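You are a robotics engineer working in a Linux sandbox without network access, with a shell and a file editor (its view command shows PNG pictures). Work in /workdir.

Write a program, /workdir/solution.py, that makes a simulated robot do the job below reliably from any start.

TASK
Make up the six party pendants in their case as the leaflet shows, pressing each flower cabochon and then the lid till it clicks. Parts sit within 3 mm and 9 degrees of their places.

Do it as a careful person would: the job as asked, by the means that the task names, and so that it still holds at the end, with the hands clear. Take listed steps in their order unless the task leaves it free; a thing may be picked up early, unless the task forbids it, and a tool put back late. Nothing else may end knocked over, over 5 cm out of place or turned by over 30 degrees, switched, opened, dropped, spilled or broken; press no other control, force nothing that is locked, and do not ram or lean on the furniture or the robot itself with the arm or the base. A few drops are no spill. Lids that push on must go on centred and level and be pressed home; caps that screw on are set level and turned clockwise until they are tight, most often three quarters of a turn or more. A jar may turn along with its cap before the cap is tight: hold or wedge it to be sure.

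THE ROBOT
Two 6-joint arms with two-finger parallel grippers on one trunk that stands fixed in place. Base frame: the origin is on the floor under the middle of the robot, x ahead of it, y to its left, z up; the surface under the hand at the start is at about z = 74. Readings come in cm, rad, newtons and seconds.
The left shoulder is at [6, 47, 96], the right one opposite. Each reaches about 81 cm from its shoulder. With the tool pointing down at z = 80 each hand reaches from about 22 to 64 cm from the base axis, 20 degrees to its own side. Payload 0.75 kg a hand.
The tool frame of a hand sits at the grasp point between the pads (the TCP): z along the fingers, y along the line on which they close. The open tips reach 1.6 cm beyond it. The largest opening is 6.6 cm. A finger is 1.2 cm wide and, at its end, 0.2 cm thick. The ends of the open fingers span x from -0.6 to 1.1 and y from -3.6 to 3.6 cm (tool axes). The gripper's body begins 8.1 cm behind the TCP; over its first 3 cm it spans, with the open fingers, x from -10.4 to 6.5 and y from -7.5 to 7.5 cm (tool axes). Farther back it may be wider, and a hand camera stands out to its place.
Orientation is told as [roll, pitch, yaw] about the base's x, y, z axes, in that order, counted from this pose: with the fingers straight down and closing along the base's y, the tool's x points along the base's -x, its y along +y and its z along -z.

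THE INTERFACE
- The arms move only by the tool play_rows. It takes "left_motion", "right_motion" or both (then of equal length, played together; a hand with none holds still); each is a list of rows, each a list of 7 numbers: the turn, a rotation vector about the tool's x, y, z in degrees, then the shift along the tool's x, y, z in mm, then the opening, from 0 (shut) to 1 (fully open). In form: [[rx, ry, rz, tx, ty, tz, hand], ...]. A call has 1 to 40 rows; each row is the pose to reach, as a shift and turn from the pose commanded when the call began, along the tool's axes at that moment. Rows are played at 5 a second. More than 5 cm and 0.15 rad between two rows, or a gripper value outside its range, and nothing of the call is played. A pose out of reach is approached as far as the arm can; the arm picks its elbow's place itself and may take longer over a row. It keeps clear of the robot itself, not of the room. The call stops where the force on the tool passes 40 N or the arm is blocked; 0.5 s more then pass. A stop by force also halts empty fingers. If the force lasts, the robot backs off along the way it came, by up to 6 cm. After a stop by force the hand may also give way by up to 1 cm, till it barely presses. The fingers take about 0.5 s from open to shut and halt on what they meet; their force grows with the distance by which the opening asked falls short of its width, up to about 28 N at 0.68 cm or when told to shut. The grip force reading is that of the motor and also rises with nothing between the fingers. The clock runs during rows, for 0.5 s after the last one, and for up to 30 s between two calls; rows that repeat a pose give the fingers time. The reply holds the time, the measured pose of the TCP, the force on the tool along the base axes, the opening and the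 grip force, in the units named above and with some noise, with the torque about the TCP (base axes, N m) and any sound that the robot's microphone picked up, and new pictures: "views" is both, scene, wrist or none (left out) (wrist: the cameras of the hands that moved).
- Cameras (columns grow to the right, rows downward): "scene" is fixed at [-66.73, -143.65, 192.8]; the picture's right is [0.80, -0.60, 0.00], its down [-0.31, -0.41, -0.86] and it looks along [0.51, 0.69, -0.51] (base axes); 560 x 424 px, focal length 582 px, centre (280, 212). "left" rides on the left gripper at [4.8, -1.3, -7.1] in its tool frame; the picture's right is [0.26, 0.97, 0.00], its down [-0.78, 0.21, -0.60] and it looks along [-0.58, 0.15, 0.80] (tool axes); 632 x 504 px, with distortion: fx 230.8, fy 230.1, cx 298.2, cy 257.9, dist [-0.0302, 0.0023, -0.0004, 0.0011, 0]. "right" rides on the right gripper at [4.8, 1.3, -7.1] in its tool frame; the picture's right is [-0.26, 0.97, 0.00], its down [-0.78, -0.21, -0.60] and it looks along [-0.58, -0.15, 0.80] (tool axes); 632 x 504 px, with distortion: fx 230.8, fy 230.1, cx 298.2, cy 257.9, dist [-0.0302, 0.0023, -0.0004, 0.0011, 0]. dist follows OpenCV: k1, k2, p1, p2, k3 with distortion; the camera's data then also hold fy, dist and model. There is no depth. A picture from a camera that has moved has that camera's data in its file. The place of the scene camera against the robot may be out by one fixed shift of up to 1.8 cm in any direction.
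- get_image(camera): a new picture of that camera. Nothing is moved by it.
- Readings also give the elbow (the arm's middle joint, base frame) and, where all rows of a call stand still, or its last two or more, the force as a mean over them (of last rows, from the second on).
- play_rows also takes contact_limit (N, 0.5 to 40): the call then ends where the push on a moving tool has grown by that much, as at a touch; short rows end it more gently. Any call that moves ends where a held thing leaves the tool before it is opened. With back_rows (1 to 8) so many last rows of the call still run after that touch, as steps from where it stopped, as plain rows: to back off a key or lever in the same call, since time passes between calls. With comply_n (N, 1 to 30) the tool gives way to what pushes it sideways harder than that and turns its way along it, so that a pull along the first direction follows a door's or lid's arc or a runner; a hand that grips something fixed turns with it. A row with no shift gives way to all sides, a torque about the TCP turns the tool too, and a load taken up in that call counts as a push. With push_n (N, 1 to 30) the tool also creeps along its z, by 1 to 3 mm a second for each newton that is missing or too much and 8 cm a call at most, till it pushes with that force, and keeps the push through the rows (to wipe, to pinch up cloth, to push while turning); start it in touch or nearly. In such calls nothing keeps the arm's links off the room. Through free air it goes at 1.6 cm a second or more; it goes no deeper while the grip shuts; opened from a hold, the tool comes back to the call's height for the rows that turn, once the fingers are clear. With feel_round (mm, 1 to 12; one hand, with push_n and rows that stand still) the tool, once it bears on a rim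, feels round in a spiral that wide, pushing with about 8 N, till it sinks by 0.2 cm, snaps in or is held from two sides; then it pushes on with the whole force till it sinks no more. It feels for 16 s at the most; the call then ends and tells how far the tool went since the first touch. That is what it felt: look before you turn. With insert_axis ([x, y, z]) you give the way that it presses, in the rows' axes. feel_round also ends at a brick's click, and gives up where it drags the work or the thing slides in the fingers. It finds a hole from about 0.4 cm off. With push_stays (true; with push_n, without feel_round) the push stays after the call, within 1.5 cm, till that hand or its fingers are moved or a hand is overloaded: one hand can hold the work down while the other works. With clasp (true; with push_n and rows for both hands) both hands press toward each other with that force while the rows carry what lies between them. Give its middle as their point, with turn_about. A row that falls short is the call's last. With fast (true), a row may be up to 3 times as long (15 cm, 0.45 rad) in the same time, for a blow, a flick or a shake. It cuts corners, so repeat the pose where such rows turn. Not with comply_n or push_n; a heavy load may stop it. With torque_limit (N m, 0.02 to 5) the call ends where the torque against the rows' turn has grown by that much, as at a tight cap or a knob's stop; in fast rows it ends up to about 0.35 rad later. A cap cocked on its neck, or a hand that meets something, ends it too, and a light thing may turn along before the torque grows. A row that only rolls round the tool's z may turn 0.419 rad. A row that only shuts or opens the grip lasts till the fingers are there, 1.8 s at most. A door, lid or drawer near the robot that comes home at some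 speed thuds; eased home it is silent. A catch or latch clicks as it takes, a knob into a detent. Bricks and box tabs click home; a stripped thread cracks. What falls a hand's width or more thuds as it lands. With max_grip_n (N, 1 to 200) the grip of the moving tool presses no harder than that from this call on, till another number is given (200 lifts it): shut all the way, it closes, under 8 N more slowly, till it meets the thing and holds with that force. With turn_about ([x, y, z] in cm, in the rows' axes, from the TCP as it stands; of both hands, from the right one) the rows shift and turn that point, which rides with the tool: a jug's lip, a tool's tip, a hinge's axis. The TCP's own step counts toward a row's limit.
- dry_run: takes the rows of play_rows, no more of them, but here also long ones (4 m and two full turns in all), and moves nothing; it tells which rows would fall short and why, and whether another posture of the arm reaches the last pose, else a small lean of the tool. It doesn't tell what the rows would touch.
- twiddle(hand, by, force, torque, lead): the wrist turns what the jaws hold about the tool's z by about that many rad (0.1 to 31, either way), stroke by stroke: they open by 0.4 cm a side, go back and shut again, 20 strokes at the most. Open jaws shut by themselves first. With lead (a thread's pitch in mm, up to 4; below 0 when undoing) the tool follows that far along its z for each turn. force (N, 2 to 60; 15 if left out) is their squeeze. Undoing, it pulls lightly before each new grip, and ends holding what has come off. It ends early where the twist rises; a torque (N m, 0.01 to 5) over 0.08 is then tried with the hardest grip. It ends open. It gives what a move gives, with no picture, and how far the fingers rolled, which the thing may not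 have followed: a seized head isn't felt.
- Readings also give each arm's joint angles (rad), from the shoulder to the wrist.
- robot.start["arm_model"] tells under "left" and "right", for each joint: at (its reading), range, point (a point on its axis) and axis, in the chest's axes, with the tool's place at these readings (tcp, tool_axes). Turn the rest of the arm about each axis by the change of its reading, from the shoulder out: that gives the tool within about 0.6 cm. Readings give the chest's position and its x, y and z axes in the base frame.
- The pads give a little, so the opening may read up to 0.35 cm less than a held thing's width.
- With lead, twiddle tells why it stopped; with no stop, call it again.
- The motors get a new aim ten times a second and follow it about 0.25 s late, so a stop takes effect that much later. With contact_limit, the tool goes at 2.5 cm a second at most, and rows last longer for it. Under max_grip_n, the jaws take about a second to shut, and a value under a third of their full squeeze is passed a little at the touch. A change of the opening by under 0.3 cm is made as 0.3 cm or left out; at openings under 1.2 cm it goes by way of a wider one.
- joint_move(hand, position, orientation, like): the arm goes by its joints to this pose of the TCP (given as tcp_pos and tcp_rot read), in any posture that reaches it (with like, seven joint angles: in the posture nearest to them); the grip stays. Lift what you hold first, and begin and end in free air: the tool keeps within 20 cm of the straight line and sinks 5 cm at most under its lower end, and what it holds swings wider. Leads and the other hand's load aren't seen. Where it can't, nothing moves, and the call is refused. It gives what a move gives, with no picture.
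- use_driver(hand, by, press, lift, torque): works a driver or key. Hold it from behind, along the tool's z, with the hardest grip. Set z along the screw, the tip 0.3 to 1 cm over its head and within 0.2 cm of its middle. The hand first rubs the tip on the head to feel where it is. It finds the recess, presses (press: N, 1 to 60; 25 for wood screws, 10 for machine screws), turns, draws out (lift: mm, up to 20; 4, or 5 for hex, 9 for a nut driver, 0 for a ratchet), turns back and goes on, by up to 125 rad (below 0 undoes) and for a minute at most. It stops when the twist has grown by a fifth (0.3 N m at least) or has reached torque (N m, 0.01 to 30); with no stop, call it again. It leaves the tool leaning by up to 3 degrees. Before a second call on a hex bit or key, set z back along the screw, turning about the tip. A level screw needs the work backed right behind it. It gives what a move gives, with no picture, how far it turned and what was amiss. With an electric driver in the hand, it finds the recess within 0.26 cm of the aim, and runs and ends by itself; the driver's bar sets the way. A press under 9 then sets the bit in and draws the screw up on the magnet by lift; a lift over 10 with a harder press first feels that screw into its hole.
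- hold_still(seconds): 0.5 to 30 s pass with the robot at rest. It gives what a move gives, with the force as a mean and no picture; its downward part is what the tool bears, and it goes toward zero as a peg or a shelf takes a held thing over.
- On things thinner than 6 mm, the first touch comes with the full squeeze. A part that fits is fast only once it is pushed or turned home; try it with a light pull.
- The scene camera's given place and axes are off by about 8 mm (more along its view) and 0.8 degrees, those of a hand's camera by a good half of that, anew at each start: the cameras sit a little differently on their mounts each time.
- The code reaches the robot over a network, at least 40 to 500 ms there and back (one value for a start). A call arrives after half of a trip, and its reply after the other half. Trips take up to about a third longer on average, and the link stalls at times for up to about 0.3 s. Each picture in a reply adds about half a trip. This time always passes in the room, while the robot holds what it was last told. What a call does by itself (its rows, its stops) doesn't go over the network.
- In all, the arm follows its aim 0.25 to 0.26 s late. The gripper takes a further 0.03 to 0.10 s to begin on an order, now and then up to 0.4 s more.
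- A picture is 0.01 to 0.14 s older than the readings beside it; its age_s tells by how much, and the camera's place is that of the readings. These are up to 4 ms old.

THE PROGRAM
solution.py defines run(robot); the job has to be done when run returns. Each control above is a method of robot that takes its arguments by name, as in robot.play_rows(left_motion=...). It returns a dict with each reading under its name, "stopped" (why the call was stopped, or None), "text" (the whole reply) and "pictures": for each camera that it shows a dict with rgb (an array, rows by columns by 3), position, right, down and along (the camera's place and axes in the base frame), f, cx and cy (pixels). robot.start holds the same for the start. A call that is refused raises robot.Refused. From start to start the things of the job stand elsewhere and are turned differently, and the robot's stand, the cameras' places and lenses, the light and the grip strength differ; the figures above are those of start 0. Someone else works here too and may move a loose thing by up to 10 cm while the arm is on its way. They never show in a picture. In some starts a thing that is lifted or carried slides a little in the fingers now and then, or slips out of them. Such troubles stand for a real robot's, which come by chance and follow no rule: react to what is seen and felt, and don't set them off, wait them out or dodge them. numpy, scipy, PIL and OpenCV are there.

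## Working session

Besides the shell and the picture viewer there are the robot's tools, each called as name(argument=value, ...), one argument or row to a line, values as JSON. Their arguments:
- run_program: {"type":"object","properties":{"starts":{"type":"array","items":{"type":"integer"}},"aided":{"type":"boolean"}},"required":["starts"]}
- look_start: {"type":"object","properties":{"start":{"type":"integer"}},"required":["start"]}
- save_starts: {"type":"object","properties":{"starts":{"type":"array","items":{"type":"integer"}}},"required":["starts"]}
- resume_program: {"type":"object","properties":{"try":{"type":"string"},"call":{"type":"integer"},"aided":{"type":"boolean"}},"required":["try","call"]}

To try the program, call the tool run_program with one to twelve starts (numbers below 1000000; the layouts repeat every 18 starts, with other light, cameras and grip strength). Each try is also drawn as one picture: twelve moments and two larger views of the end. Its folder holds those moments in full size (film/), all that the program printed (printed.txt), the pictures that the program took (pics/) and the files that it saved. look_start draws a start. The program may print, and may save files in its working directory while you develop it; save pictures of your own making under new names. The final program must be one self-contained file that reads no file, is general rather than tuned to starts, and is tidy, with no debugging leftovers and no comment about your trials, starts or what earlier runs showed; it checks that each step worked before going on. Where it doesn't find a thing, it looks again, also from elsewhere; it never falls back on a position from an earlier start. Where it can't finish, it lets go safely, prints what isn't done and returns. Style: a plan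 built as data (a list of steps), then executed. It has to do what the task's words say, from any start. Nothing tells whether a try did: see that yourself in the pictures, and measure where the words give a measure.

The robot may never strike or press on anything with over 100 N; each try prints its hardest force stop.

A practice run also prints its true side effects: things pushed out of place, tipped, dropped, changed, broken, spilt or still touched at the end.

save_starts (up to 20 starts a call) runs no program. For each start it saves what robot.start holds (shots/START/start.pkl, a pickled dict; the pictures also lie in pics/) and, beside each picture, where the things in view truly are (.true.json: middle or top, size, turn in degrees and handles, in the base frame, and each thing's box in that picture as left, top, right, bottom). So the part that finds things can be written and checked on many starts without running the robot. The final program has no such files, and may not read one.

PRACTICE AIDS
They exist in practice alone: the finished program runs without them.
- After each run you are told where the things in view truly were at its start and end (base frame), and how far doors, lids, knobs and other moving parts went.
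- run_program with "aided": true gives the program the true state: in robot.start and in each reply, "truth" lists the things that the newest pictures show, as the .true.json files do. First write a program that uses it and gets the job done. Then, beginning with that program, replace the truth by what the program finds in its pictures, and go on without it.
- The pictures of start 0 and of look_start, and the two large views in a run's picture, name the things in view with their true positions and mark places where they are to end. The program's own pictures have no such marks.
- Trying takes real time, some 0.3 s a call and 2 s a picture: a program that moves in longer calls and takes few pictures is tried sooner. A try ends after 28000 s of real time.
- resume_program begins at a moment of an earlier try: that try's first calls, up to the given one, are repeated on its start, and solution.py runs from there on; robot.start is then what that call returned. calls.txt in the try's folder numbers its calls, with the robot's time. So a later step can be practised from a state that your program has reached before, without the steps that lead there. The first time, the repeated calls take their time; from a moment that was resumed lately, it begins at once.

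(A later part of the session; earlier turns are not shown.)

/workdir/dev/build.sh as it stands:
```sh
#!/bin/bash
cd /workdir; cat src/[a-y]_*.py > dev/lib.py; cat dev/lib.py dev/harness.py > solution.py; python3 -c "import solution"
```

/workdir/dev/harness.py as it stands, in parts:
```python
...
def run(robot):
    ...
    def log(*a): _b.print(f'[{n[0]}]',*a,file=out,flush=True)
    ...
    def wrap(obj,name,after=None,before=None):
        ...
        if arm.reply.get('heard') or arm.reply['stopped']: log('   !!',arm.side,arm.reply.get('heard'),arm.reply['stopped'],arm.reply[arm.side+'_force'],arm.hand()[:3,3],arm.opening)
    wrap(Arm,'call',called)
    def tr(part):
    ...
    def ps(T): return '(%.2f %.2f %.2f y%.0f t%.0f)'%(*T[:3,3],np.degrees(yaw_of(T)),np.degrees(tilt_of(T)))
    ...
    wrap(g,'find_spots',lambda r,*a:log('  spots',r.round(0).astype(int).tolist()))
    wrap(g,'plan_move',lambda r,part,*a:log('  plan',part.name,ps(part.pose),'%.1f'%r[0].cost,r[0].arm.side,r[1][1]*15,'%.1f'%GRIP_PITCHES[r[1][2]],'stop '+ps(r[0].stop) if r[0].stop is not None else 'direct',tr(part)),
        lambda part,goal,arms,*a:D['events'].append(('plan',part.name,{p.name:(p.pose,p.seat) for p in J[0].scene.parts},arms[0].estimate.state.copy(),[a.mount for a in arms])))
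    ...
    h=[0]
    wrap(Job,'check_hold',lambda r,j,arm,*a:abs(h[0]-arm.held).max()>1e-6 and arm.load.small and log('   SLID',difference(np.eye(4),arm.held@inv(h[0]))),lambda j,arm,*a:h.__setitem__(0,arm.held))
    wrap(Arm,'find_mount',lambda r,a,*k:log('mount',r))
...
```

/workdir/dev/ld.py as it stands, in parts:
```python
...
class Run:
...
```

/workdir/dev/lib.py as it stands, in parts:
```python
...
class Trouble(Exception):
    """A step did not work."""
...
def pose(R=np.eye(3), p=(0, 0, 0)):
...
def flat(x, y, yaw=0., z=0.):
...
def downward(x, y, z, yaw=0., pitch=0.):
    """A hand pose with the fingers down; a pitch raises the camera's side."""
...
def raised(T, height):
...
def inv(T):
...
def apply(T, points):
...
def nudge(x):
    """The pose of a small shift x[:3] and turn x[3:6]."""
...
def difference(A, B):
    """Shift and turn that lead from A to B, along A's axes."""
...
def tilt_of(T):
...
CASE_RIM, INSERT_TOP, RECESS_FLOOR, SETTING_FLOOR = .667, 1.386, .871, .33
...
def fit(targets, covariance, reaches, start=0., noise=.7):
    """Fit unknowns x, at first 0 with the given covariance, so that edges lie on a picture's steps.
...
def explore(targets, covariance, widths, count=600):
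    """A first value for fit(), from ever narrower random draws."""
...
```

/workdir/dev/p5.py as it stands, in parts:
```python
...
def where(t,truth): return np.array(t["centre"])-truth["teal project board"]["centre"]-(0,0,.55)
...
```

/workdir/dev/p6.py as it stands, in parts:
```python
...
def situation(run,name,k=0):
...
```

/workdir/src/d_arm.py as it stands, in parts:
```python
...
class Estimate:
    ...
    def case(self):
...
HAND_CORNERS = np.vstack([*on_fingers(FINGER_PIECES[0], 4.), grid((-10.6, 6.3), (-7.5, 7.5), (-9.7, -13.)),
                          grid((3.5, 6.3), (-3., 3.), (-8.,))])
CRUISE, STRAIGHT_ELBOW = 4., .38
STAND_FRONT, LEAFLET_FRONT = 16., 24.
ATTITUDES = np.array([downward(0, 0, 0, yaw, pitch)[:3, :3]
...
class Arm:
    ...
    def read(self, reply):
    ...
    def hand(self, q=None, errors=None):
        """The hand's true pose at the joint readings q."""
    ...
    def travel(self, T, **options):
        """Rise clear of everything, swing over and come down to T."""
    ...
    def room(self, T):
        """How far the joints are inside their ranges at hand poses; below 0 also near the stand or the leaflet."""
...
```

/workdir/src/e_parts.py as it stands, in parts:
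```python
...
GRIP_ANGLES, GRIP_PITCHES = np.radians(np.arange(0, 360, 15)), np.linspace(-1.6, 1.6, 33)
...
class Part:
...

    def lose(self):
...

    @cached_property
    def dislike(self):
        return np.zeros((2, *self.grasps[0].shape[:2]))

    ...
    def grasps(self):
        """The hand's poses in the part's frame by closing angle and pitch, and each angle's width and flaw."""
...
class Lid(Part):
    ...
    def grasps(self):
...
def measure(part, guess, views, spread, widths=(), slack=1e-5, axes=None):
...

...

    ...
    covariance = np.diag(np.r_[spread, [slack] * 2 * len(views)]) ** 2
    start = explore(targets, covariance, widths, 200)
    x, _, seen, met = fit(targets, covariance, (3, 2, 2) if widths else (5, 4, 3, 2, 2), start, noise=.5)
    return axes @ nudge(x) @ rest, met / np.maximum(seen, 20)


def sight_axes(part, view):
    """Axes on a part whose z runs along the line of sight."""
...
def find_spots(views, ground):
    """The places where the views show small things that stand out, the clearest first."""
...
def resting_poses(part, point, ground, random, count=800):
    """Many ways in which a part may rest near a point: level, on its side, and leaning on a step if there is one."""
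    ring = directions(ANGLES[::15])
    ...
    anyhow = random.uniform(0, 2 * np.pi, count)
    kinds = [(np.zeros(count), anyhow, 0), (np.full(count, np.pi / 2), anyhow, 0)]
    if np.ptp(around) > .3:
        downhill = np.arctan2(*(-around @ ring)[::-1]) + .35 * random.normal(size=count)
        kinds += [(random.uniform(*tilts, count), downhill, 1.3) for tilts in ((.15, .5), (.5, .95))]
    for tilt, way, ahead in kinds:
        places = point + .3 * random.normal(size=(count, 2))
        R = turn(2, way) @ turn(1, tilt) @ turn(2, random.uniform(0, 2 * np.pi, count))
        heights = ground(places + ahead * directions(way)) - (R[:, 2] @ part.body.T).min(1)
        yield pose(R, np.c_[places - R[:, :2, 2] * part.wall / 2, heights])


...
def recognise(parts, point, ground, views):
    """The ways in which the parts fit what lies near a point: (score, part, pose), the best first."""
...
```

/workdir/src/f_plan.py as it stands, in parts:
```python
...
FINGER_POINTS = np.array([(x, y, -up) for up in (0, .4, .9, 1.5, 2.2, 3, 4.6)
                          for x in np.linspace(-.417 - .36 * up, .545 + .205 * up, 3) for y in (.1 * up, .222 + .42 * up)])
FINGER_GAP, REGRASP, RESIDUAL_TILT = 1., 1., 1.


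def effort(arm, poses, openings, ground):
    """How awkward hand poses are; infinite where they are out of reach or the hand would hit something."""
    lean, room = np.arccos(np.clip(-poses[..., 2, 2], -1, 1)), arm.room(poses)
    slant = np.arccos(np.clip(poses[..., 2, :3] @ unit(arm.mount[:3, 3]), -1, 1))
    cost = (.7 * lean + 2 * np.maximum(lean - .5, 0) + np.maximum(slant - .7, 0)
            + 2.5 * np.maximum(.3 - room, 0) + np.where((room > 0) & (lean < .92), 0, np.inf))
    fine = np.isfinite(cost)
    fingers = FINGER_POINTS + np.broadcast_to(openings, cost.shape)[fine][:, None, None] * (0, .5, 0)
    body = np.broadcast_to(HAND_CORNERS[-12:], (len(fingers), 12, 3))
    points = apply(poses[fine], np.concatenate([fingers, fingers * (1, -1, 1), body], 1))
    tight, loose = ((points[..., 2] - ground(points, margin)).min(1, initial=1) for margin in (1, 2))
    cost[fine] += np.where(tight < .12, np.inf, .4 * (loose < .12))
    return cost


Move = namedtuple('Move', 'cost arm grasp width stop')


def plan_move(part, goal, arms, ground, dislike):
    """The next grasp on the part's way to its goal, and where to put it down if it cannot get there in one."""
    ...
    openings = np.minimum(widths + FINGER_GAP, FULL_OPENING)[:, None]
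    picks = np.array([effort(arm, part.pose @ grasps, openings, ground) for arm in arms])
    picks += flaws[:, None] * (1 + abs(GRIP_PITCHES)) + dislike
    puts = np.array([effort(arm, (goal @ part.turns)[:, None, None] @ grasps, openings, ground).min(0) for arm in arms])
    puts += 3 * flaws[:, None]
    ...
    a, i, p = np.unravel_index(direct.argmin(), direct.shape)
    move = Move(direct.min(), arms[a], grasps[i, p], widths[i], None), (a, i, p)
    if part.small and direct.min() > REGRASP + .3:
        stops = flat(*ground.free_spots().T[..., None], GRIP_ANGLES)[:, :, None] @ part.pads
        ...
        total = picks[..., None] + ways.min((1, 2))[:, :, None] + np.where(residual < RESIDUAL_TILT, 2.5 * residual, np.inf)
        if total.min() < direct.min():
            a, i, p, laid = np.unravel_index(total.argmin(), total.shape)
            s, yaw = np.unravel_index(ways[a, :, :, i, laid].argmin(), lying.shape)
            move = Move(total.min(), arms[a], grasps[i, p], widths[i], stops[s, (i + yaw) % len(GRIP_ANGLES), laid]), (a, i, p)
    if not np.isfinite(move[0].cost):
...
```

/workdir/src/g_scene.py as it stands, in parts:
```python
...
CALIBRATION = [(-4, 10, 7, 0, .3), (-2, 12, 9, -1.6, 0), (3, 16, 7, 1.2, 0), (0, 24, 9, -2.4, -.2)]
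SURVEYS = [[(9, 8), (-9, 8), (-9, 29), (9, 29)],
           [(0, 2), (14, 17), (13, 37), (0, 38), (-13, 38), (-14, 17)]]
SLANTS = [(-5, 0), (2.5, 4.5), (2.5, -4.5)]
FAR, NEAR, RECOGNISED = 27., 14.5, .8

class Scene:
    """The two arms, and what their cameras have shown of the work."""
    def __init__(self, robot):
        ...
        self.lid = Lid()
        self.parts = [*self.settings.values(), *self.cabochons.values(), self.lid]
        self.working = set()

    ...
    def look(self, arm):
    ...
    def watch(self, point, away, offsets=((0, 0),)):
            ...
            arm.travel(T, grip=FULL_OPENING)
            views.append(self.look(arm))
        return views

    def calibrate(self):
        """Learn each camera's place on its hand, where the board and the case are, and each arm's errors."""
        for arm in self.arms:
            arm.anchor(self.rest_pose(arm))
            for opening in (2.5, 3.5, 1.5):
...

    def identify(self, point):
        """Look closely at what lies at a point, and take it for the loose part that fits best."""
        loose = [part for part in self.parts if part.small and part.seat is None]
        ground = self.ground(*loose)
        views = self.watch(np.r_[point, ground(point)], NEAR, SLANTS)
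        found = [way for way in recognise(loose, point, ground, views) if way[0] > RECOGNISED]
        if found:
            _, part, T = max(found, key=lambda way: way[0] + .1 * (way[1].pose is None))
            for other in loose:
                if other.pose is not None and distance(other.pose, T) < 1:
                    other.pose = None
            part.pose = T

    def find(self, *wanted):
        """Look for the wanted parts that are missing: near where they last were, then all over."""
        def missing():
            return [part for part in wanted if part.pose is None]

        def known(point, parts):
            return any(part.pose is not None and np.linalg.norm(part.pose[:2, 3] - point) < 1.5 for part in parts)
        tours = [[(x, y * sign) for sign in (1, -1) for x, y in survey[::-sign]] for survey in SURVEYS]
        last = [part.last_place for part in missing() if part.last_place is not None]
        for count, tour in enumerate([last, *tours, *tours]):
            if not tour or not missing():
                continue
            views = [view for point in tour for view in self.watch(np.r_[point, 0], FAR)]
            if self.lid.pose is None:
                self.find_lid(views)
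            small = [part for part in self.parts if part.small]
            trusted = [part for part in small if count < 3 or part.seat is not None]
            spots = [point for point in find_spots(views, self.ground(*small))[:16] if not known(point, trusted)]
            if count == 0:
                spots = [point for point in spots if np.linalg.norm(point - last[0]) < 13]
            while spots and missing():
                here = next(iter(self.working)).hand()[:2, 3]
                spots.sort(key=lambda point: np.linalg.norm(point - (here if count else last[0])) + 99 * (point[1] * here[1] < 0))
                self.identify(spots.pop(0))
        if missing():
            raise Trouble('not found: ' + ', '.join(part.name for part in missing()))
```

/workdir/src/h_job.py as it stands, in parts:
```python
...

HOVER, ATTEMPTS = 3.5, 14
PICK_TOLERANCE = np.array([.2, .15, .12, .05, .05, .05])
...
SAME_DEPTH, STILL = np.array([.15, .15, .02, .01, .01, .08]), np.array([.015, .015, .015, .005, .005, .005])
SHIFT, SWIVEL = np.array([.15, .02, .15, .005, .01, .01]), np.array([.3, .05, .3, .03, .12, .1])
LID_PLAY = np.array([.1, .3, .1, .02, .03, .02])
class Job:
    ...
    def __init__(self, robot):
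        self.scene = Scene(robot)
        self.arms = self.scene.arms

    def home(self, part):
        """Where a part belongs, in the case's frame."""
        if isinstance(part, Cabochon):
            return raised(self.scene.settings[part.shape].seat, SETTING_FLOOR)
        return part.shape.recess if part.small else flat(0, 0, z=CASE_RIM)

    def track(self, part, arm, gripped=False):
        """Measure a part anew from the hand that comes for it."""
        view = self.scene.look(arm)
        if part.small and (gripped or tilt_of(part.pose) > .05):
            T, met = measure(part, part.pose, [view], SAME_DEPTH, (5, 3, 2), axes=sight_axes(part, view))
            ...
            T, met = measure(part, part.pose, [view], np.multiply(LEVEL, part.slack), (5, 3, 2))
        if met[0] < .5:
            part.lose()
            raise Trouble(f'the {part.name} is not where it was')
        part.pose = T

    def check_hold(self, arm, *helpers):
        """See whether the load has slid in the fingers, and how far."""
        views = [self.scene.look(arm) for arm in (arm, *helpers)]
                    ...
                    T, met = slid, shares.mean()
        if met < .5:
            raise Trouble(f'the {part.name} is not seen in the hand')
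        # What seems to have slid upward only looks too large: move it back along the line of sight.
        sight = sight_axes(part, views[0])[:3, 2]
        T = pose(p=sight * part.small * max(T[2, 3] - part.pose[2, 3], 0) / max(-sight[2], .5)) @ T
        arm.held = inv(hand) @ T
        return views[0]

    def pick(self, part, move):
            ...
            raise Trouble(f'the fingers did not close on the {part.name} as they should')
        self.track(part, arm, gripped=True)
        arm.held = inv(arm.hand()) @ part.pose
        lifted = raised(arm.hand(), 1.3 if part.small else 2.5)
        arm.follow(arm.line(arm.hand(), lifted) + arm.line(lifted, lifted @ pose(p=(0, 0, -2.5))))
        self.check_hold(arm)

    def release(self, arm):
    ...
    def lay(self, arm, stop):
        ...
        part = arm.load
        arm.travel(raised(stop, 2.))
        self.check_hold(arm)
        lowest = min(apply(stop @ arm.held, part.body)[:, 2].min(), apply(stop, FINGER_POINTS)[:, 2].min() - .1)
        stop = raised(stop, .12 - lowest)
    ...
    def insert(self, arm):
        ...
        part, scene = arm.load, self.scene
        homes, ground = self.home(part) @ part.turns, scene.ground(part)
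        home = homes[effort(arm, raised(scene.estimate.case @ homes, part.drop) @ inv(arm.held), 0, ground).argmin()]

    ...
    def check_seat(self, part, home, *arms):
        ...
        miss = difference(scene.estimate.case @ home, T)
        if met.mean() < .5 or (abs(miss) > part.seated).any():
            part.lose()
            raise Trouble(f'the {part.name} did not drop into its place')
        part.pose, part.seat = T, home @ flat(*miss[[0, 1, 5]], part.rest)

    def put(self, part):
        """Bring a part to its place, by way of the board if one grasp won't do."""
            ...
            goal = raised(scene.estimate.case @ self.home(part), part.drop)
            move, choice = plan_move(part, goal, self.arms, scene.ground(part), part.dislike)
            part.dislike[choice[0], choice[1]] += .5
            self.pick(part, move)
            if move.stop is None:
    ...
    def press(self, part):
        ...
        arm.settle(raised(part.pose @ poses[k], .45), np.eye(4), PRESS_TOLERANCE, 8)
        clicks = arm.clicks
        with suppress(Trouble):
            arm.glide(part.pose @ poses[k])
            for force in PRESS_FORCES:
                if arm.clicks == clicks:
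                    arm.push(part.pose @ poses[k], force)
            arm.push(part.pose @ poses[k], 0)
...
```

View /tmp/o.png

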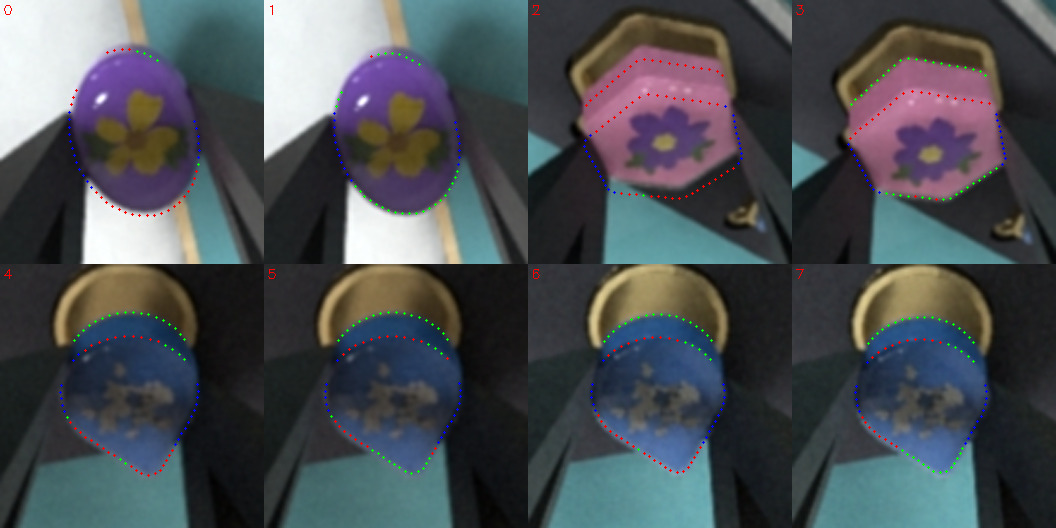

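```bash
cd /workdir; python3 - <<'E'
import re
def sub(f,a,b):
    s=open(f).read();assert s.count(a)==1,(f,a,s.count(a));open(f,'w').write(s.replace(a,b))
# measure: two starts
sub('src/e_parts.py','''    start = explore(targets, covariance, widths, 200)
    x, _, seen, met = fit(targets, covariance, (3, 2, 2) if widths else (5, 4, 3, 2, 2), start, noise=.5)
    return axes @ nudge(x) @ rest, met / np.maximum(seen, 20)
''','''    starts = [0., explore(targets, covariance, widths, 200)] if widths else [0.]
    fits = [fit(targets, covariance, (3, 2, 2), start, noise=.5) for start in starts]
    x, _, seen, met = max(fits, key=lambda result: result[3].sum())
    return axes @ nudge(x) @ rest, met / np.maximum(seen, 20)
''')
sub('src/e_parts.py','''    """Many ways in which a part may rest near a point: level, on its side, and leaning on a step if there is one."""''','''    """Many ways in which a part may rest near a point: level, on its side, leaning on a step, sunk into the case."""''')
sub('src/e_parts.py','''    kinds = [(np.zeros(count), anyhow, 0), (np.full(count, np.pi / 2), anyhow, 0)]
''','''    kinds = [(np.zeros(count), anyhow, 0, 0), (np.full(count, np.pi / 2), anyhow, 0, 0)]
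''')
sub('src/e_parts.py','''downhill, 1.3) for tilts in ((.15, .5), (.5, .95))]
    for tilt, way, ahead in kinds:''','''downhill, 1.3, 0) for tilts in ((.15, .5), (.5, .95))]
    if ground(point) > CASE_RIM:
        kinds += [(random.uniform(0, .4, count), anyhow, 0, .35)]
    for tilt, way, ahead, sunk in kinds:''')
sub('src/e_parts.py',"- (R[:, 2] @ part.body.T).min(1)\n","- (R[:, 2] @ part.body.T).min(1) - sunk\n")
sub('src/d_arm.py','STAND_FRONT, LEAFLET_FRONT = 16., 24.','STAND_FRONT, LEAFLET_FRONT = 18., 24.')
# planner
sub('src/f_plan.py','''FINGER_GAP, REGRASP, RESIDUAL_TILT = 1., 1., 1.

''','''FINGER_GAP, REGRASP, RESIDUAL_TILT = 1., 1., 1.
CLEARANCE, HIGHEST_GRIP = .12, .27


def clearance(poses, openings, ground, margin):
    """How far the fingers and the gripper's body stay above the ground."""
    fingers = FINGER_POINTS + np.broadcast_to(openings, poses.shape[:-2])[..., None, None] * (0, .5, 0)
    body = np.broadcast_to(HAND_CORNERS[-12:], (*poses.shape[:-2], 12, 3))
    points = apply(poses, np.concatenate([fingers, fingers * (1, -1, 1), body], -2))
    return (points[..., 2] - ground(points, margin)).min(-1)

''')
sub('src/f_plan.py','''    fingers = FINGER_POINTS + np.broadcast_to(openings, cost.shape)[fine][:, None, None] * (0, .5, 0)
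    body = np.broadcast_to(HAND_CORNERS[-12:], (len(fingers), 12, 3))
    points = apply(poses[fine], np.concatenate([fingers, fingers * (1, -1, 1), body], 1))
    tight, loose = ((points[..., 2] - ground(points, margin)).min(1, initial=1) for margin in (1, 2))
    cost[fine] += np.where(tight < .12, np.inf, .4 * (loose < .12))
''','''    openings = np.broadcast_to(openings, cost.shape)
    tight, loose = (clearance(poses[fine], openings[fine], ground, margin) for margin in (1, 2))
    cost[fine] += np.where(tight < 0, np.inf, 10 * np.maximum(CLEARANCE - tight, 0) + .4 * (loose < CLEARANCE - .01))
''')
sub('src/f_plan.py','''    picks = np.array([effort(arm, part.pose @ grasps, openings, ground) for arm in arms])
    picks += flaws[:, None] * (1 + abs(GRIP_PITCHES)) + dislike
''','''    lifts = np.clip(CLEARANCE - clearance(part.pose @ grasps, openings, ground, 1), 0, HIGHEST_GRIP)
    holds = flat(0, 0, z=lifts) @ part.pose @ grasps
    picks = np.array([effort(arm, holds, openings, ground) for arm in arms])
    picks += flaws[:, None] * (1 + abs(GRIP_PITCHES)) + 5 * lifts + part.dislike
''')
s=open('src/f_plan.py').read()
s=s.replace("def plan_move(part, goal, arms, ground, dislike):","def plan_move(part, goal, arms, ground):")
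s=s.replace("Move = namedtuple('Move', 'cost arm grasp width stop')","Move = namedtuple('Move', 'arm grasp width stop')")
s=s.replace('''    move = Move(direct.min(), arms[a], grasps[i, p], widths[i], None), (a, i, p)
''','''    cost, stop = direct.min(), None
''').replace("if part.small and direct.min() > REGRASP + .3:","if part.small and cost > REGRASP + .3:").replace("if total.min() < direct.min():","if total.min() < cost:")
s=s[:s.index("            move = Move(total.min()")]+'''            cost, stop = total.min(), stops[s, (i + yaw) % len(GRIP_ANGLES), laid]
    if not np.isfinite(cost):
        part.lose()
        raise Trouble(f'no grasp leads the {part.name} to its place')
    part.dislike[a, i] += .5
    return Move(arms[a], inv(part.pose) @ holds[a * 0 + i, p], widths[i], stop)


'''.replace("a * 0 + ","")
open('src/f_plan.py','w').write(s)
# scene
sub('src/g_scene.py','''            self.look(arm)
            for x, y, z, yaw, pitch in CALIBRATION:
                T = downward(x, y * sign, z, yaw * sign, pitch)
                if arm.room(T) > 0:
                    arm.travel(T)
                    self.look(arm)
''','''            views = [self.look(arm)]
            for x, y, z, yaw, pitch in CALIBRATION:
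                T = downward(x, y * sign, z, yaw * sign, pitch)
                if arm.room(T) > 0:
                    arm.travel(T)
                    views.append(self.look(arm))
            if sum(view.case_met is False for view in views) > 1:
                self.find_case(arm)
''')
s=open('src/g_scene.py').read()
s=s[:s.index("    def identify(self, point):")]+'''    def identify(self, point):
        """Look closely at what lies at a point, and take it for the loose part that fits best."""
        loose = [part for part in self.pieces if part.seat is None]
        seated = [part for part in self.pieces if part.seat is not None]
        ground = self.ground(*loose)
        views = self.watch(np.r_[point, ground(point)], NEAR, SLANTS)
        found = [(score + .1 * (part.pose is None), part, T) for score, part, T in recognise(loose, point, ground, views)
                 if score > RECOGNISED and not any(type(other) is type(part) and other.lies_at(T[:2, 3]) for other in seated)]
        if found:
            _, part, T = max(found, key=lambda way: way[0])
            for other in loose:
                if other.lies_at(T[:2, 3]):
                    other.pose = None
            part.pose = T

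    def search(self, tour, wanted, trusted):
        """Look down on some places, then closely at all that is no trusted part, until the wanted parts are found."""
        views = [view for point in tour for view in self.watch(np.r_[point, 0], FAR)]
        if self.lid.pose is None:
            self.find_lid(views)
        spots = [point for point in find_spots(views, self.ground(*self.pieces))[:20]
                 if not any(part.lies_at(point) for part in trusted)]
        here = tour[-1]
        while spots and missing(wanted):
            spots.sort(key=lambda point: np.linalg.norm(point - here) + 99 * (len(tour) > 1 and point[1] * here[1] < 0))
            here = spots.pop(0) if len(tour) > 1 else here
            self.identify(here if len(tour) > 1 else spots.pop(0))

    def find(self, *wanted):
        """Look for the wanted parts that are missing: near where they last were, then all over."""
        tours = [np.array([(x, y * sign) for sign in (1, -1) for x, y in survey[::-sign]]) for survey in SURVEYS]
        for part in missing(wanted):
            if part.last_place is not None:
                self.search([part.last_place], [part], [other for other in self.pieces if not other.lies_at(part.last_place)])
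        for trusted in (self.pieces, [part for part in self.cabochons.values() if part.seat is not None]):
            for tour in tours:
                if missing(wanted):
                    self.search(tour, wanted, trusted)
        if missing(wanted):
            raise Trouble('not found: ' + ', '.join(part.name for part in missing(wanted)))


'''
s=s.replace('''        here = tour[-1]
        while spots and missing(wanted):
            spots.sort(key=lambda point: np.linalg.norm(point - here) + 99 * (len(tour) > 1 and point[1] * here[1] < 0))
            here = spots.pop(0) if len(tour) > 1 else here
            self.identify(here if len(tour) > 1 else spots.pop(0))
''','''        here = tour[-1]
        while spots and missing(wanted):
            spots.sort(key=lambda point: np.linalg.norm(point - here) + 9 * (point[1] * here[1] < 0))
            here = spots.pop(0)
            self.identify(here)
''')
s=s.replace('''        self.parts = [*self.settings.values(), *self.cabochons.values(), self.lid]
''','''        self.pieces = [*self.settings.values(), *self.cabochons.values()]
        self.parts = [*self.pieces, self.lid]
''')
s=s.replace('''class Scene:''','''def missing(parts):
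    return [part for part in parts if part.pose is None]


class Scene:''')
open('src/g_scene.py','w').write(s)
sub('src/e_parts.py','''    @cached_property
    def dislike(self):
''','''    def lies_at(self, point):
        return self.pose is not None and np.linalg.norm(self.pose[:2, 3] - point) < 1.5

    @cached_property
    def dislike(self):
        """What is added to the cost of each arm's grasps, as they have been tried without success."""
''')
# job
sub('src/h_job.py','''    def track(self, part, arm, gripped=False):
        """Measure a part anew from the hand that comes for it."""
        view = self.scene.look(arm)
        if part.small and (gripped or tilt_of(part.pose) > .05):''','''    def track(self, part, arm):
        """Measure a part anew from the hand that comes for it, or has just gripped it."""
        view, gripped = self.scene.look(arm), arm.load is part
        if part.small and (gripped or tilt_of(part.pose) > .05):''')
sub('src/h_job.py','''        if met[0] < .5:
            part.lose()
            raise Trouble(f'the {part.name} is not where it was')
        part.pose = T
''','''        if met[0] > SEEN:
            part.pose = T
        elif not gripped:
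            part.lose()
            raise Trouble(f'the {part.name} is not where it was')
''')
sub('src/h_job.py','''    def check_hold(self, arm, *helpers):
        """See whether the load has slid in the fingers, and how far."""''','''    def check_hold(self, arm, *helpers, roughly=False):
        """See whether the load has slid in the fingers, and how far."""''')
sub('src/h_job.py','''        if met < .5:
            raise Trouble(f'the {part.name} is not seen in the hand')
        # What seems to have slid upward only looks too large: move it back along the line of sight.
        sight = sight_axes(part, views[0])[:3, 2]
        T = pose(p=sight * part.small * max(T[2, 3] - part.pose[2, 3], 0) / max(-sight[2], .5)) @ T
        arm.held = inv(hand) @ T
        return views[0]
''','''        if met > SEEN:
            # A part that only looks larger or smaller has not slid: its size changes with the background.
            axes = sight_axes(part, views[0])
            slide = difference(axes, T @ inv(part.pose) @ axes)
            if part.small and np.hypot(*slide[:2]) < .08:
                T = pose(p=-slide[2] * axes[:3, 2]) @ T
            arm.held = inv(hand) @ T
        elif not roughly:
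            raise Trouble(f'the {part.name} is not seen in the hand')
        return views[0]
''')
sub('src/h_job.py','''        self.track(part, arm, gripped=True)
''','''        part.pose = pose(p=arm.hand()[:3, 1] * difference(arm.hand(), short_of(0))[1] * -1) @ part.pose
        self.track(part, arm)
'''.replace("pose(p=arm.hand()[:3, 1] * difference(arm.hand(), short_of(0))[1] * -1)","pose(p=-arm.hand()[:3, 1] * difference(arm.hand(), short_of(0))[1])"))
sub('src/h_job.py','''pose(p=(0, 0, -2.5))))
        self.check_hold(arm)
''','''pose(p=(0, 0, -2.5))))
''')
sub('src/h_job.py','''        arm.travel(raised(stop, 2.))
        self.check_hold(arm)
''','''        arm.travel(raised(stop, 2.))
        self.check_hold(arm, roughly=True)
''')
sub('src/h_job.py','''        if met.mean() < .5 or (abs(miss) > part.seated).any():
            part.lose()
            raise Trouble(f'the {part.name} did not drop into its place')
''','''        if met.mean() < .5 or (abs(miss) > part.seated).any():
            part.pose = T
            if met.mean() < .7:
                part.lose()
            raise Trouble(f'the {part.name} did not drop into its place')
''')
sub('src/h_job.py','''            move, choice = plan_move(part, goal, self.arms, scene.ground(part), part.dislike)
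            part.dislike[choice[0], choice[1]] += .5
''','''            move = plan_move(part, goal, self.arms, scene.ground(part))
''')
sub('src/h_job.py',"HOVER, ATTEMPTS = 3.5, 14","HOVER, ATTEMPTS, SEEN = 3.5, 14, .45")
sub('src/h_job.py',".005, .01, .01]), np.array([.3",".005, .01, .03]), np.array([.3")
sub('src/h_job.py','''        homes, ground = self.home(part) @ part.turns, scene.ground(part)
''','''        self.earlier_clicks = self.clicks()
        homes, ground = self.home(part) @ part.turns, scene.ground(part)
''')
sub('src/h_job.py','''        self.arms = self.scene.arms

''','''        self.arms = self.scene.arms
        self.earlier_clicks = 0

    def clicks(self):
        return sum(arm.clicks for arm in self.arms)

''')
sub('src/h_job.py','''        clicks = arm.clicks
''','')
sub('src/h_job.py','''                if arm.clicks == clicks:
                    arm.push''','''                if self.clicks() == self.earlier_clicks:
                    arm.push''')
sub('src/h_job.py','''        if arm.clicks == clicks:
            part.lose()''','''        if self.clicks() == self.earlier_clicks:
            part.lose()''')
# harness
sub('dev/harness.py',"""lambda r,part,*a:log('  plan',part.name,ps(part.pose),'%.1f'%r[0].cost,r[0].arm.side,r[1][1]*15,'%.1f'%GRIP_PITCHES[r[1][2]],'stop '+ps(r[0].stop) if r[0].stop is not None else 'direct',tr(part)),""","""lambda r,part,*a:log('  plan',part.name,ps(part.pose),r.arm.side,'%.0f %.1f h%.2f'%(np.degrees(np.arctan2(r.grasp[1,1],r.grasp[0,1])),np.arctan2(r.grasp[2,0],-r.grasp[2,2]),r.grasp[2,3]),'stop '+ps(r.stop) if r.stop is not None else 'direct',tr(part)),""")
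sub('dev/harness.py',"""    wrap(Arm,'call',called)""","""        if 'out of reach' in arm.reply['text']: log('   !!reach',arm.hand()[:3].round(2).tolist(),arm.q,[l for l in arm.reply['text'].split('\\n') if 'out of reach' in l])
    wrap(Arm,'call',called)""")
sub('dev/harness.py',"lambda r,j,arm,*a:abs(h[0]","lambda r,j,arm,*a,**k:abs(h[0]")
sub('dev/harness.py',"lambda j,arm,*a:h.__setitem__","lambda j,arm,*a,**k:h.__setitem__")
E
dev/build.sh; cd dev; cat > p7.py <<'E'
from p6 import *
def show(m): return m.arm.side+' %.0f %.1f h%.2f '%(np.degrees(np.arctan2(m.grasp[1,1],m.grasp[0,1])),np.arctan2(m.grasp[2,0],-m.grasp[2,2]),m.grasp[2,3])+(str(m.stop[:3,3]) if m.stop is not None else 'direct')
if __name__=='__main__':
  for run in ('018_start0','018_start5','018_start10','018_start14','018_start16'):
    R=Run(run);seen=set()
    for e in R.E:
        if e[0]=='plan' and e[1] not in seen and e[1]!='lid':
            seen.add(e[1]);T=e[2][e[1]][0]
            if tilt_of(T)<.1 and T[2,3]>-.5: continue
            _,est,arms,part,g=situation(run,e[1]);part.dislike[:]=0
            goal=raised(est.case@part.shape.recess,.67 if isinstance(part,Setting) else .95)
            for k in range(3):
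                try: m=plan_move(part,goal,arms,g);X=m.stop@inv(m.grasp) if m.stop is not None else np.eye(4);print(run,e[1],T[:3,3],'t%.0f'%np.degrees(tilt_of(T)),show(m),'resid %.2f'%tilt_of(X))
                except Trouble as t: print(run,t);break
                if 'green' not in e[1]: break
E
python3 p7.py
```

```text
018_start0 teardrop setting [-16.78  27.99  -1.12] t0 left 135 -0.0 h0.33 [-13.3   21.02   0.33] resid 0.00
018_start0 oval setting [-15.57  14.4   -0.28] t25 left -90 0.4 h0.49 [-1.85 -3.    0.49] resid 0.00
018_start0 blue cabochon [ 15.19 -16.03  -0.3 ] t41 right 120 1.0 h0.73 [-13.56  -9.     0.58] resid 0.50
018_start5 red cabochon [  8.64 -37.63  -1.08] t0 right -150 -0.0 h0.38 [-13.28  -9.     0.38] resid 0.00
018_start5 yellow cabochon [-13.53 -34.52  -0.43] t43 right 90 -0.2 h0.46 [-13.23  -9.02   0.46] resid 0.00
018_start10 red cabochon [-11.64 -38.32  -1.12] t0 right -165 0.1 h0.42 [-13.23  -9.     0.42] resid 0.00
018_start10 pink cabochon [-15.26   2.78  -0.3 ] t44 left 30 0.5 h0.58 [-13.04  -9.     0.58] resid 0.00
018_start10 purple cabochon [  2.81 -37.99  -1.06] t0 right 90 0.5 h0.58 direct resid 0.00
018_start10 green cabochon [ 15.83 -17.36  -0.74] t33 right -60 -1.1 h0.98 [-13.19 -30.19   0.58] resid 0.60
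018_start10 green cabochon [ 15.83 -17.36  -0.74] t33 right -60 -1.1 h0.98 [-13.19 -30.19   0.58] resid 0.60
018_start10 green cabochon [ 15.83 -17.36  -0.74] t33 right -60 -1.1 h0.98 [-13.19 -30.19   0.58] resid 0.60
018_start14 square setting [-16.58   7.73  -0.72] t18 left 90 0.2 h0.41 [-13.41  -3.03   0.41] resid 0.00
018_start14 hexagon setting [-0.97 34.46 -0.19] t27 left 90 -0.1 h0.37 [-13.33   0.     0.37] resid 0.00
018_start14 triangle setting [-14.41  34.86  -0.38] t32 left 120 -0.1 h0.37 [-13.27  -6.01   0.37] resid 0.00
018_start14 red cabochon [  8.96 -38.35  -1.09] t0 right 0 -0.0 h0.38 [-13.32  -2.99   0.38] resid 0.00
018_start14 green cabochon [-15.82 -33.02  -0.12] t90 right 90 1.6 h1.09 [-13.68 -27.     0.65] resid 0.90
018_start14 green cabochon [-15.82 -33.02  -0.12] t90 right 90 1.6 h1.09 [-13.68 -27.     0.65] resid 0.90
018_start14 green cabochon [-15.82 -33.02  -0.12] t90 right 90 1.6 h1.09 [-13.68 -27.     0.65] resid 0.90
018_start16 round setting [-15.77  14.01  -0.45] t27 left -45 -0.2 h0.41 [-13.24   6.04   0.41] resid 0.00
018_start16 triangle setting [15.16 26.29 -0.24] t45 left -180 1.1 h0.89 [-13.08  -9.13   0.53] resid 0.60
018_start16 yellow cabochon [-13.8  -35.83  -1.08] t0 right -90 -0.0 h0.38 [-13.28  -6.     0.38] resid 0.00
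018_start16 purple cabochon [ -3.08 -38.98  -1.08] t0 right 90 0.5 h0.58 direct resid 0.00
018_start16 green cabochon [ 16.3  -25.56  -0.89] t27 right 180 -0.9 h0.93 [-13.36 -29.79   0.58] resid 0.40
018_start16 green cabochon [ 16.3  -25.56  -0.89] t27 right 180 -0.9 h0.93 [-13.36 -29.79   0.58] resid 0.40
018_start16 green cabochon [ 16.3  -25.56  -0.89] t27 right 180 -0.9 h0.93 [-13.36 -29.79   0.58] resid 0.40
```

run_program(
  starts=[10,14,16,8],
  aided=true,
)

```text
start 10: the program ran to its end; ended at 1882 s after 1189 calls; force stops 0; side effects: none; picture: runs/019_start10/film.png
truly, at the start (base frame, cm): round pendant setting middle [48.1, 42.4, 75.5], turned 128.0 degrees; square pendant setting middle [34.3, 29.7, 75.5], turned -89.0 degrees; teardrop pendant setting middle [62.0, 17.1, 75.5], turned -43.0 degrees; hexagon pendant setting middle [60.6, 28.9, 75.5], turned -177.0 degrees; oval pendant setting middle [39.7, 36.5, 75.5], turned -78.0 degrees; triangle pendant setting middle [53.2, 32.3, 75.5], turned 12.0 degrees; red flower cabochon middle [36.9, -29.2, 74.6], turned 155.0 degrees; yellow flower cabochon middle [36.2, -16.3, 75.7], turned 4.0 degrees; blue flower cabochon middle [51.4, -11.5, 75.7], turned -70.0 degrees; pink flower cabochon middle [32.8, 11.7, 75.2], turned -67.0 degrees; purple flower cabochon middle [51.4, -28.9, 74.6], turned -25.0 degrees; green flower cabochon middle [64.8, -8.7, 74.9], turned -148.0 degrees; clear pendant case lid middle [41.0, 9.0, 76.2], turned -90.0 degrees; teal project board middle [48.5, 9.0, 74.5], turned -90.0 degrees; long pendant case middle [52.0, 9.0, 75.8], turned -90.0 degrees
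truly, at the end (base frame, cm): round pendant setting middle [50.6, 20.7, 76.3], turned -91.0 degrees; square pendant setting middle [50.4, 15.1, 76.3], turned -92.0 degrees; teardrop pendant setting middle [50.2, 9.5, 76.3], turned -91.0 degrees; hexagon pendant setting middle [50.1, 4.0, 76.3], turned -91.0 degrees; oval pendant setting middle [49.9, -1.7, 76.3], turned -94.0 degrees; triangle pendant setting middle [49.7, -7.3, 76.3], turned -93.0 degrees; red flower cabochon middle [50.3, 20.8, 76.8], turned -136.0 degrees; yellow flower cabochon middle [50.1, 15.1, 76.8], turned 88.0 degrees; blue flower cabochon middle [50.0, 9.5, 76.8], turned -90.0 degrees; pink flower cabochon middle [49.8, 4.0, 76.8], turned 88.0 degrees; purple flower cabochon middle [49.6, -1.7, 76.8], turned 89.0 degrees; green flower cabochon middle [49.4, -7.3, 76.8], turned -92.0 degrees; clear pendant case lid middle [50.2, 6.7, 76.8], turned -92.0 degrees; teal project board middle [48.5, 8.9, 74.5], turned -90.0 degrees
All six pendants are made up and the case is shut.

start 14: the program ran to its end; ended at 1563 s after 881 calls; force stops 0; side effects: none; picture: runs/019_start14/film.png
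truly, at the start (base frame, cm): round pendant setting middle [51.9, 33.4, 75.5], turned -78.0 degrees; square pendant setting middle [27.0, 11.8, 74.9], turned -95.0 degrees; hexagon pendant setting middle [42.5, 38.9, 75.1], turned -3.0 degrees; oval pendant setting middle [32.0, 30.2, 75.5], turned -65.0 degrees; triangle pendant setting middle [29.7, 39.2, 74.8], turned -65.0 degrees; red flower cabochon middle [52.5, -34.3, 74.6], turned 149.0 degrees; yellow flower cabochon middle [52.1, -19.4, 75.7], turned -149.0 degrees; blue flower cabochon middle [52.6, 12.6, 75.7], turned -5.0 degrees; pink flower cabochon middle [57.9, -18.3, 75.7], turned 85.0 degrees; purple flower cabochon middle [39.3, -26.8, 75.7], turned -160.0 degrees; green flower cabochon middle [27.2, -28.5, 74.9], turned 81.0 degrees; clear pendant case lid middle [36.0, 4.0, 76.2], turned -90.0 degrees; teal project board middle [43.5, 4.0, 74.5], turned -90.0 degrees; long pendant case middle [47.0, 4.0, 75.8], turned -90.0 degrees
truly, at the end (base frame, cm): round pendant setting middle [46.8, 17.9, 76.3], turned -91.0 degrees; square pendant setting middle [46.7, 12.4, 76.3], turned -90.0 degrees; teardrop pendant setting middle [46.8, 6.8, 76.3], turned -89.0 degrees; hexagon pendant setting middle [46.8, 1.1, 76.3], turned -91.0 degrees; oval pendant setting middle [46.8, -4.5, 76.3], turned -90.0 degrees; triangle pendant setting middle [46.8, -10.1, 76.3], turned -91.0 degrees; red flower cabochon middle [46.5, 17.9, 76.8], turned -1.0 degrees; yellow flower cabochon middle [46.4, 12.4, 76.8], turned -180.0 degrees; blue flower cabochon middle [46.5, 6.8, 76.8], turned -88.0 degrees; pink flower cabochon middle [46.5, 1.1, 76.8], turned 87.0 degrees; purple flower cabochon middle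 [46.5, -4.5, 76.8], turned 89.0 degrees; green flower cabochon middle [46.0, -9.8, 76.8], turned 30.0 degrees; clear pendant case lid middle [46.8, 4.0, 76.8], turned -90.0 degrees
All six pendants are made up and the case is shut.

start 16: the program ran to its end; ended at 3806 s after 2102 calls; force stops 1, the hardest at 40 N; side effects: none; picture: runs/019_start16/film.png
truly, at the start (base frame, cm): round pendant setting middle [37.5, 17.7, 75.0], turned 179.0 degrees; square pendant setting middle [64.9, 20.3, 75.5], turned 61.0 degrees; teardrop pendant setting middle [39.4, 24.0, 75.5], turned -91.0 degrees; oval pendant setting middle [46.4, 32.8, 75.5], turned 76.0 degrees; triangle pendant setting middle [69.2, 30.8, 75.0], turned -40.0 degrees; red flower cabochon middle [58.9, -28.5, 75.7], turned -57.0 degrees; yellow flower cabochon middle [39.7, -31.8, 74.6], turned -73.0 degrees; blue flower cabochon middle [59.5, -17.8, 75.7], turned -48.0 degrees; pink flower cabochon middle [38.7, -12.5, 75.7], turned -16.0 degrees; purple flower cabochon middle [50.4, -34.9, 74.6], turned 58.0 degrees; green flower cabochon middle [70.2, -21.3, 74.9], turned -47.0 degrees; clear pendant case lid middle [46.0, 4.0, 76.2], turned -90.0 degrees; teal project board middle [53.5, 4.0, 74.5], turned -90.0 degrees; long pendant case middle [57.0, 4.0, 75.8], turned -90.0 degrees
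truly, at the end (base frame, cm): teardrop pendant setting middle [55.8, 3.9, 76.3], turned -89.0 degrees; hexagon pendant setting middle [56.0, -1.6, 76.3], turned -88.0 degrees; oval pendant setting middle [56.1, -7.2, 76.3], turned -90.0 degrees; triangle pendant setting middle [56.2, -12.8, 76.3], turned -91.0 degrees; red flower cabochon middle [55.4, 15.1, 76.8], turned -77.0 degrees; yellow flower cabochon middle [55.4, 9.5, 76.8], turned 0.0 degrees; blue flower cabochon middle [55.6, 3.9, 76.8], turned -87.0 degrees; pink flower cabochon middle [55.7, -1.6, 76.8], turned 91.0 degrees; purple flower cabochon middle [55.9, -7.2, 76.8], turned -90.0 degrees; green flower cabochon middle [55.9, -12.8, 76.8], turned -90.0 degrees; clear pendant case lid middle [55.9, 1.1, 76.8], turned -89.0 degrees
All six pendants are made up and the case is shut.

start 8: the program ran to its end; ended at 1344 s after 768 calls; force stops 0; side effects: none; picture: runs/019_start8/film.png
truly, at the start (base frame, cm): round pendant setting middle [58.9, 39.2, 75.0], turned -155.0 degrees; square pendant setting middle [55.7, 15.9, 75.5], turned -41.0 degrees; teardrop pendant setting middle [48.3, 30.3, 75.5], turned 89.0 degrees; hexagon pendant setting middle [55.6, 23.0, 75.5], turned 91.0 degrees; oval pendant setting middle [29.1, 39.6, 74.4], turned -68.0 degrees; triangle pendant setting middle [48.8, 36.3, 75.5], turned -64.0 degrees; red flower cabochon middle [37.2, -33.7, 74.6], turned -3.0 degrees; yellow flower cabochon middle [47.8, -28.9, 75.7], turned 21.0 degrees; blue flower cabochon middle [53.1, 2.2, 75.7], turned 85.0 degrees; pink flower cabochon middle [53.4, 8.3, 75.7], turned 37.0 degrees; purple flower cabochon middle [36.8, -27.0, 75.7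], turned 165.0 degrees; green flower cabochon middle [57.7, -23.8, 75.7], turned -63.0 degrees; clear pendant case lid middle [37.4, -3.7, 76.2], turned -94.0 degrees; teal project board middle [43.5, 4.0, 74.5], turned -90.0 degrees; long pendant case middle [47.0, 4.0, 75.8], turned -90.0 degrees; pendant set leaflet middle [77.4, -9.0, 87.3], turned -86.0 degrees
truly, at the end (base frame, cm): round pendant setting middle [46.9, 18.2, 76.3], turned -90.0 degrees; square pendant setting middle [46.8, 12.6, 76.3], turned -90.0 degrees; teardrop pendant setting middle [46.8, 7.0, 76.3], turned -90.0 degrees; hexagon pendant setting middle [46.9, 1.4, 76.3], turned -91.0 degrees; oval pendant setting middle [46.8, -4.3, 76.3], turned -90.0 degrees; triangle pendant setting middle [46.8, -9.9, 76.3], turned -90.0 degrees; red flower cabochon middle [46.6, 18.2, 76.8], turned -50.0 degrees; yellow flower cabochon middle [46.5, 12.6, 76.8], turned -2.0 degrees; blue flower cabochon middle [46.5, 7.0, 76.8], turned -90.0 degrees; pink flower cabochon middle [46.6, 1.4, 76.8], turned 29.0 degrees; purple flower cabochon middle [46.5, -4.3, 76.8], turned -88.0 degrees; green flower cabochon middle [46.0, -9.6, 76.8], turned 29.0 degrees; clear pendant case lid middle [46.9, 4.1, 76.8], turned -90.0 degrees
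All six pendants are made up and the case is shut.
```

```bash
cd /workdir; for s in 10 14 16 8; do echo == $s; grep -E "PRINT|!!" runs/019_start$s/out.txt | grep -vE "snap|click" | cut -c1-200 | sed 's/np\.//g; s/array//g' | uniq -f1 | head -30; done
```

```text
== 10
[981] PRINT put the purple cabochon on: the purple cabochon did not drop into its place
[1189] PRINT All six pendants are made up and the case is shut.
== 14
[744] PRINT put the green cabochon on: the green cabochon is not where it was
[881] PRINT All six pendants are made up and the case is shut.
== 16
[705]    !!reach [[0.42, -0.85, 0.33, -2.56], [-0.82, -0.51, -0.27, -10.33], [0.4, -0.15, -0.9, 2.14]] [ 0.9   1.23  0.48 -0.44  1.45 -1.19] ['right hand out of reach, approached as far as the arm can
[705] PRINT put the pink cabochon on: the right arm was held up (out of reach)
[842] PRINT put the green cabochon on: the green cabochon is not where it was
[1035] PRINT put the lid on: the lid did not drop into its place
[1276] PRINT put the lid on: the fingers did not close on the lid as they should
[1409] PRINT put the lid on: no grasp leads the lid to its place
[1428] PRINT put the lid on: the lid is not where it was
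[2102] PRINT All six pendants are made up and the case is shut.
== 8
[242] PRINT lay the hexagon setting in its recess: the hexagon setting is not where it was
[768] PRINT All six pendants are made up and the case is shut.
```

```bash
cd /workdir; for s in 10 16; do echo == $s; grep DONE runs/019_start$s/out.txt | sed -E 's/DONE (.*) t=.* case (\[[^]]*\]).*/\1 \2/' | awk '{k=$(NF-2) $(NF-1); if (k!=p) print; p=k}' | cut -c1-120; done
```

```text
== 10
[36] find the board and the case [52.0, 9.0, 75.8]
[550] lay the triangle setting in its recess [52.0, 9.1, 75.8]
[612] press the red cabochon home [51.9, 9.1, 75.8]
[745] press the yellow cabochon home [51.9, 9.2, 75.8]
[811] press the blue cabochon home [51.9, 9.1, 75.8]
[1028] put the purple cabochon on [50.2, 6.7, 75.8]
== 16
[34] find the board and the case [57.0, 4.0, 75.8]
[323] lay the teardrop setting in its recess [56.9, 4.1, 75.8]
[505] lay the triangle setting in its recess [56.8, 3.9, 75.8]
[567] press the red cabochon home [56.7, 3.9, 75.8]
[790] press the pink cabochon home [56.7, 4.0, 75.8]
[839] press the purple cabochon home [56.6, 3.9, 75.8]
[919] press the green cabochon home [56.6, 3.8, 75.8]
[2084] put the lid on [56.0, 1.1, 75.8]
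[2099] press the lid home [55.9, 1.1, 75.8]
```

```bash
cd /workdir; awk '/DONE press the pink/{f=1} /DONE put the purple/{f=0} f' runs/019_start10/out.txt | cut -c1-170 | sed 's/np\.//g; s/array//g' | head -90
```

```text
[863] DONE press the pink cabochon home t=1361 ([51.6, 6.4, 76.8], 91.0, 0) case [51.9, 9.1, 75.8] (3.43 0.12 0.00 y-0 t0)
[863]   plan purple cabochon (2.80 -37.98 -1.08 y-116 t0) right 90 0.5 h0.58 direct ([51.4, -28.9, 74.6], -25.0, 0)
[869]    m purple c [-0.02  0.06 -0.    0.   -0.    0.02] [0.98]
[871]    m purple c [-0.01  0.02 -0.01  0.   -0.    0.01] [0.98]
[872]    settle True 1 [ 0.06 -0.08 -0.11 -0.01 -0.    0.01]
[876]    settle True 3 [ 0.06  0.1   0.   -0.02 -0.02 -0.  ]
[878]    m purple c [ 0.02 -0.02 -0.02  0.   -0.   -0.02] [0.97]
[879]   picked 2.07 2.22 [ 0.05 -0.03 -0.04 -0.02  0.01 -0.01]
[882]    still purple c  [0.97]
[887]    still purple c  [0.97]
[889]    still purple c  [0.97]
[909]    settle False 20 [-0.13  0.07 -0.43  0.4  -0.46 -0.11]
[910]    reg right True (True, 1, ([ 32, 147, 348]), ([ 32, 147, 175])) (3.11 -0.22 0.00 y-1 t0)
[910]    still purple c  [0.43]
[910]    m purple c [-0.01  0.06  0.22  0.02  0.    0.04] [0.84]
[910]    SLID [ 0.02  0.01  0.01  0.    0.   -0.04]
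[930]    settle False 20 [-0.02 -0.05 -0.43  0.38 -0.44 -0.1 ]
[931]    reg right True (True, 1, ([ 26, 137, 326]), ([ 26, 134, 158])) (2.84 -0.68 0.00 y-1 t0)
[931]    still purple c  [0.45]
[931]    m purple c [0.02 0.05 0.29 0.01 0.   0.03] [0.79]
[931]    SLID [-0.01 -0.01 -0.01  0.    0.   -0.03]
[951]    settle False 20 [-0.19 -0.64 -0.38  0.32 -0.41 -0.08]
[952]    reg right True (True, 1, ([ 19, 120, 289]), ([ 19, 117, 150])) (2.37 -1.55 0.00 y-1 t0)
[952]    still purple c  [0.42]
[952]    m purple c [0.04 0.04 0.32 0.01 0.   0.02] [0.81]
[952]    SLID [-0.03 -0.02 -0.02  0.    0.   -0.02]
[972]    settle False 20 [-0.13 -0.05 -0.61  0.33 -0.4  -0.08]
[973]    reg right True (True, 1, ([ 18, 120, 277]), ([ 18, 118, 137])) (2.05 -2.01 0.00 y-1 t0)
[973]    still purple c  [0.33]
[973]    m purple c [ 0.01  0.03  0.29 -0.01 -0.   -0.01] [0.67]
[973]    SLID [ 0.   -0.02 -0.    0.   -0.    0.01]
[973]   release ([50.0, -1.2, 77.2], 86.0, 20)
[981]    m purple c [-0.04 -0.43 -0.06 -0.01 -0.04 -0.09] [0.67 0.24 0.71]
[981] PRINT put the purple cabochon on: the purple cabochon did not drop into its place
[984]   spots [[2, -5], [1, -11], [16, -17], [2, 1], [0, -18], [-5, 7], [-6, -17], [-5, -4], [-5, 3], [-11, 11], [-11, 7], [-12, -14], [-5, -9]]
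[990]   recog [  1.25 -10.75] [('purple c', 1.6, '(1.43 -10.92 1.31 y173 t5)'), ('purple c', 1.58, 0), ('purple c', 0.6, 84)] ([49.8, -1.9, 77.0], 82.0, 6)
[990]   plan purple cabochon (1.43 -10.92 1.31 y173 t5) left 90 0.5 h0.62 direct ([49.8, -1.9, 77.0], 82.0, 6)
[996]    m purple c [-0.01  0.04  0.   -0.01  0.01 -0.09] [0.89]
[998]    m purple c [ 0.03 -0.05 -0.01  0.   -0.01  0.04] [0.8]
[999]    settle True 1 [ 0.05  0.02 -0.21 -0.02  0.01  0.  ]
[1002]    settle True 2 [ 0.12 -0.05 -0.03 -0.01 -0.01 -0.01]
[1004]    m purple c [ 0.01  0.01 -0.   -0.   -0.    0.  ] [1.]
[1005]   picked 2.11 2.22 [ 0.1  -0.   -0.07 -0.01  0.01  0.  ]
[1007]    still purple c  [0.87]
[1009]    still purple c  [0.95]
[1016]    settle True 7 [ 0.02 -0.    0.03  0.01 -0.01  0.  ]
[1017]    still purple c  [0.85]
[1017]   release ([49.7, -1.6, 77.5], 90.0, 3)
[1028]    m purple c [-0.02 -0.05 -0.04 -0.1   0.02 -0.  ] [0.97 0.94 0.86]
[1028]   seated ([49.7, -1.7, 76.9], 88.0, 0)
```

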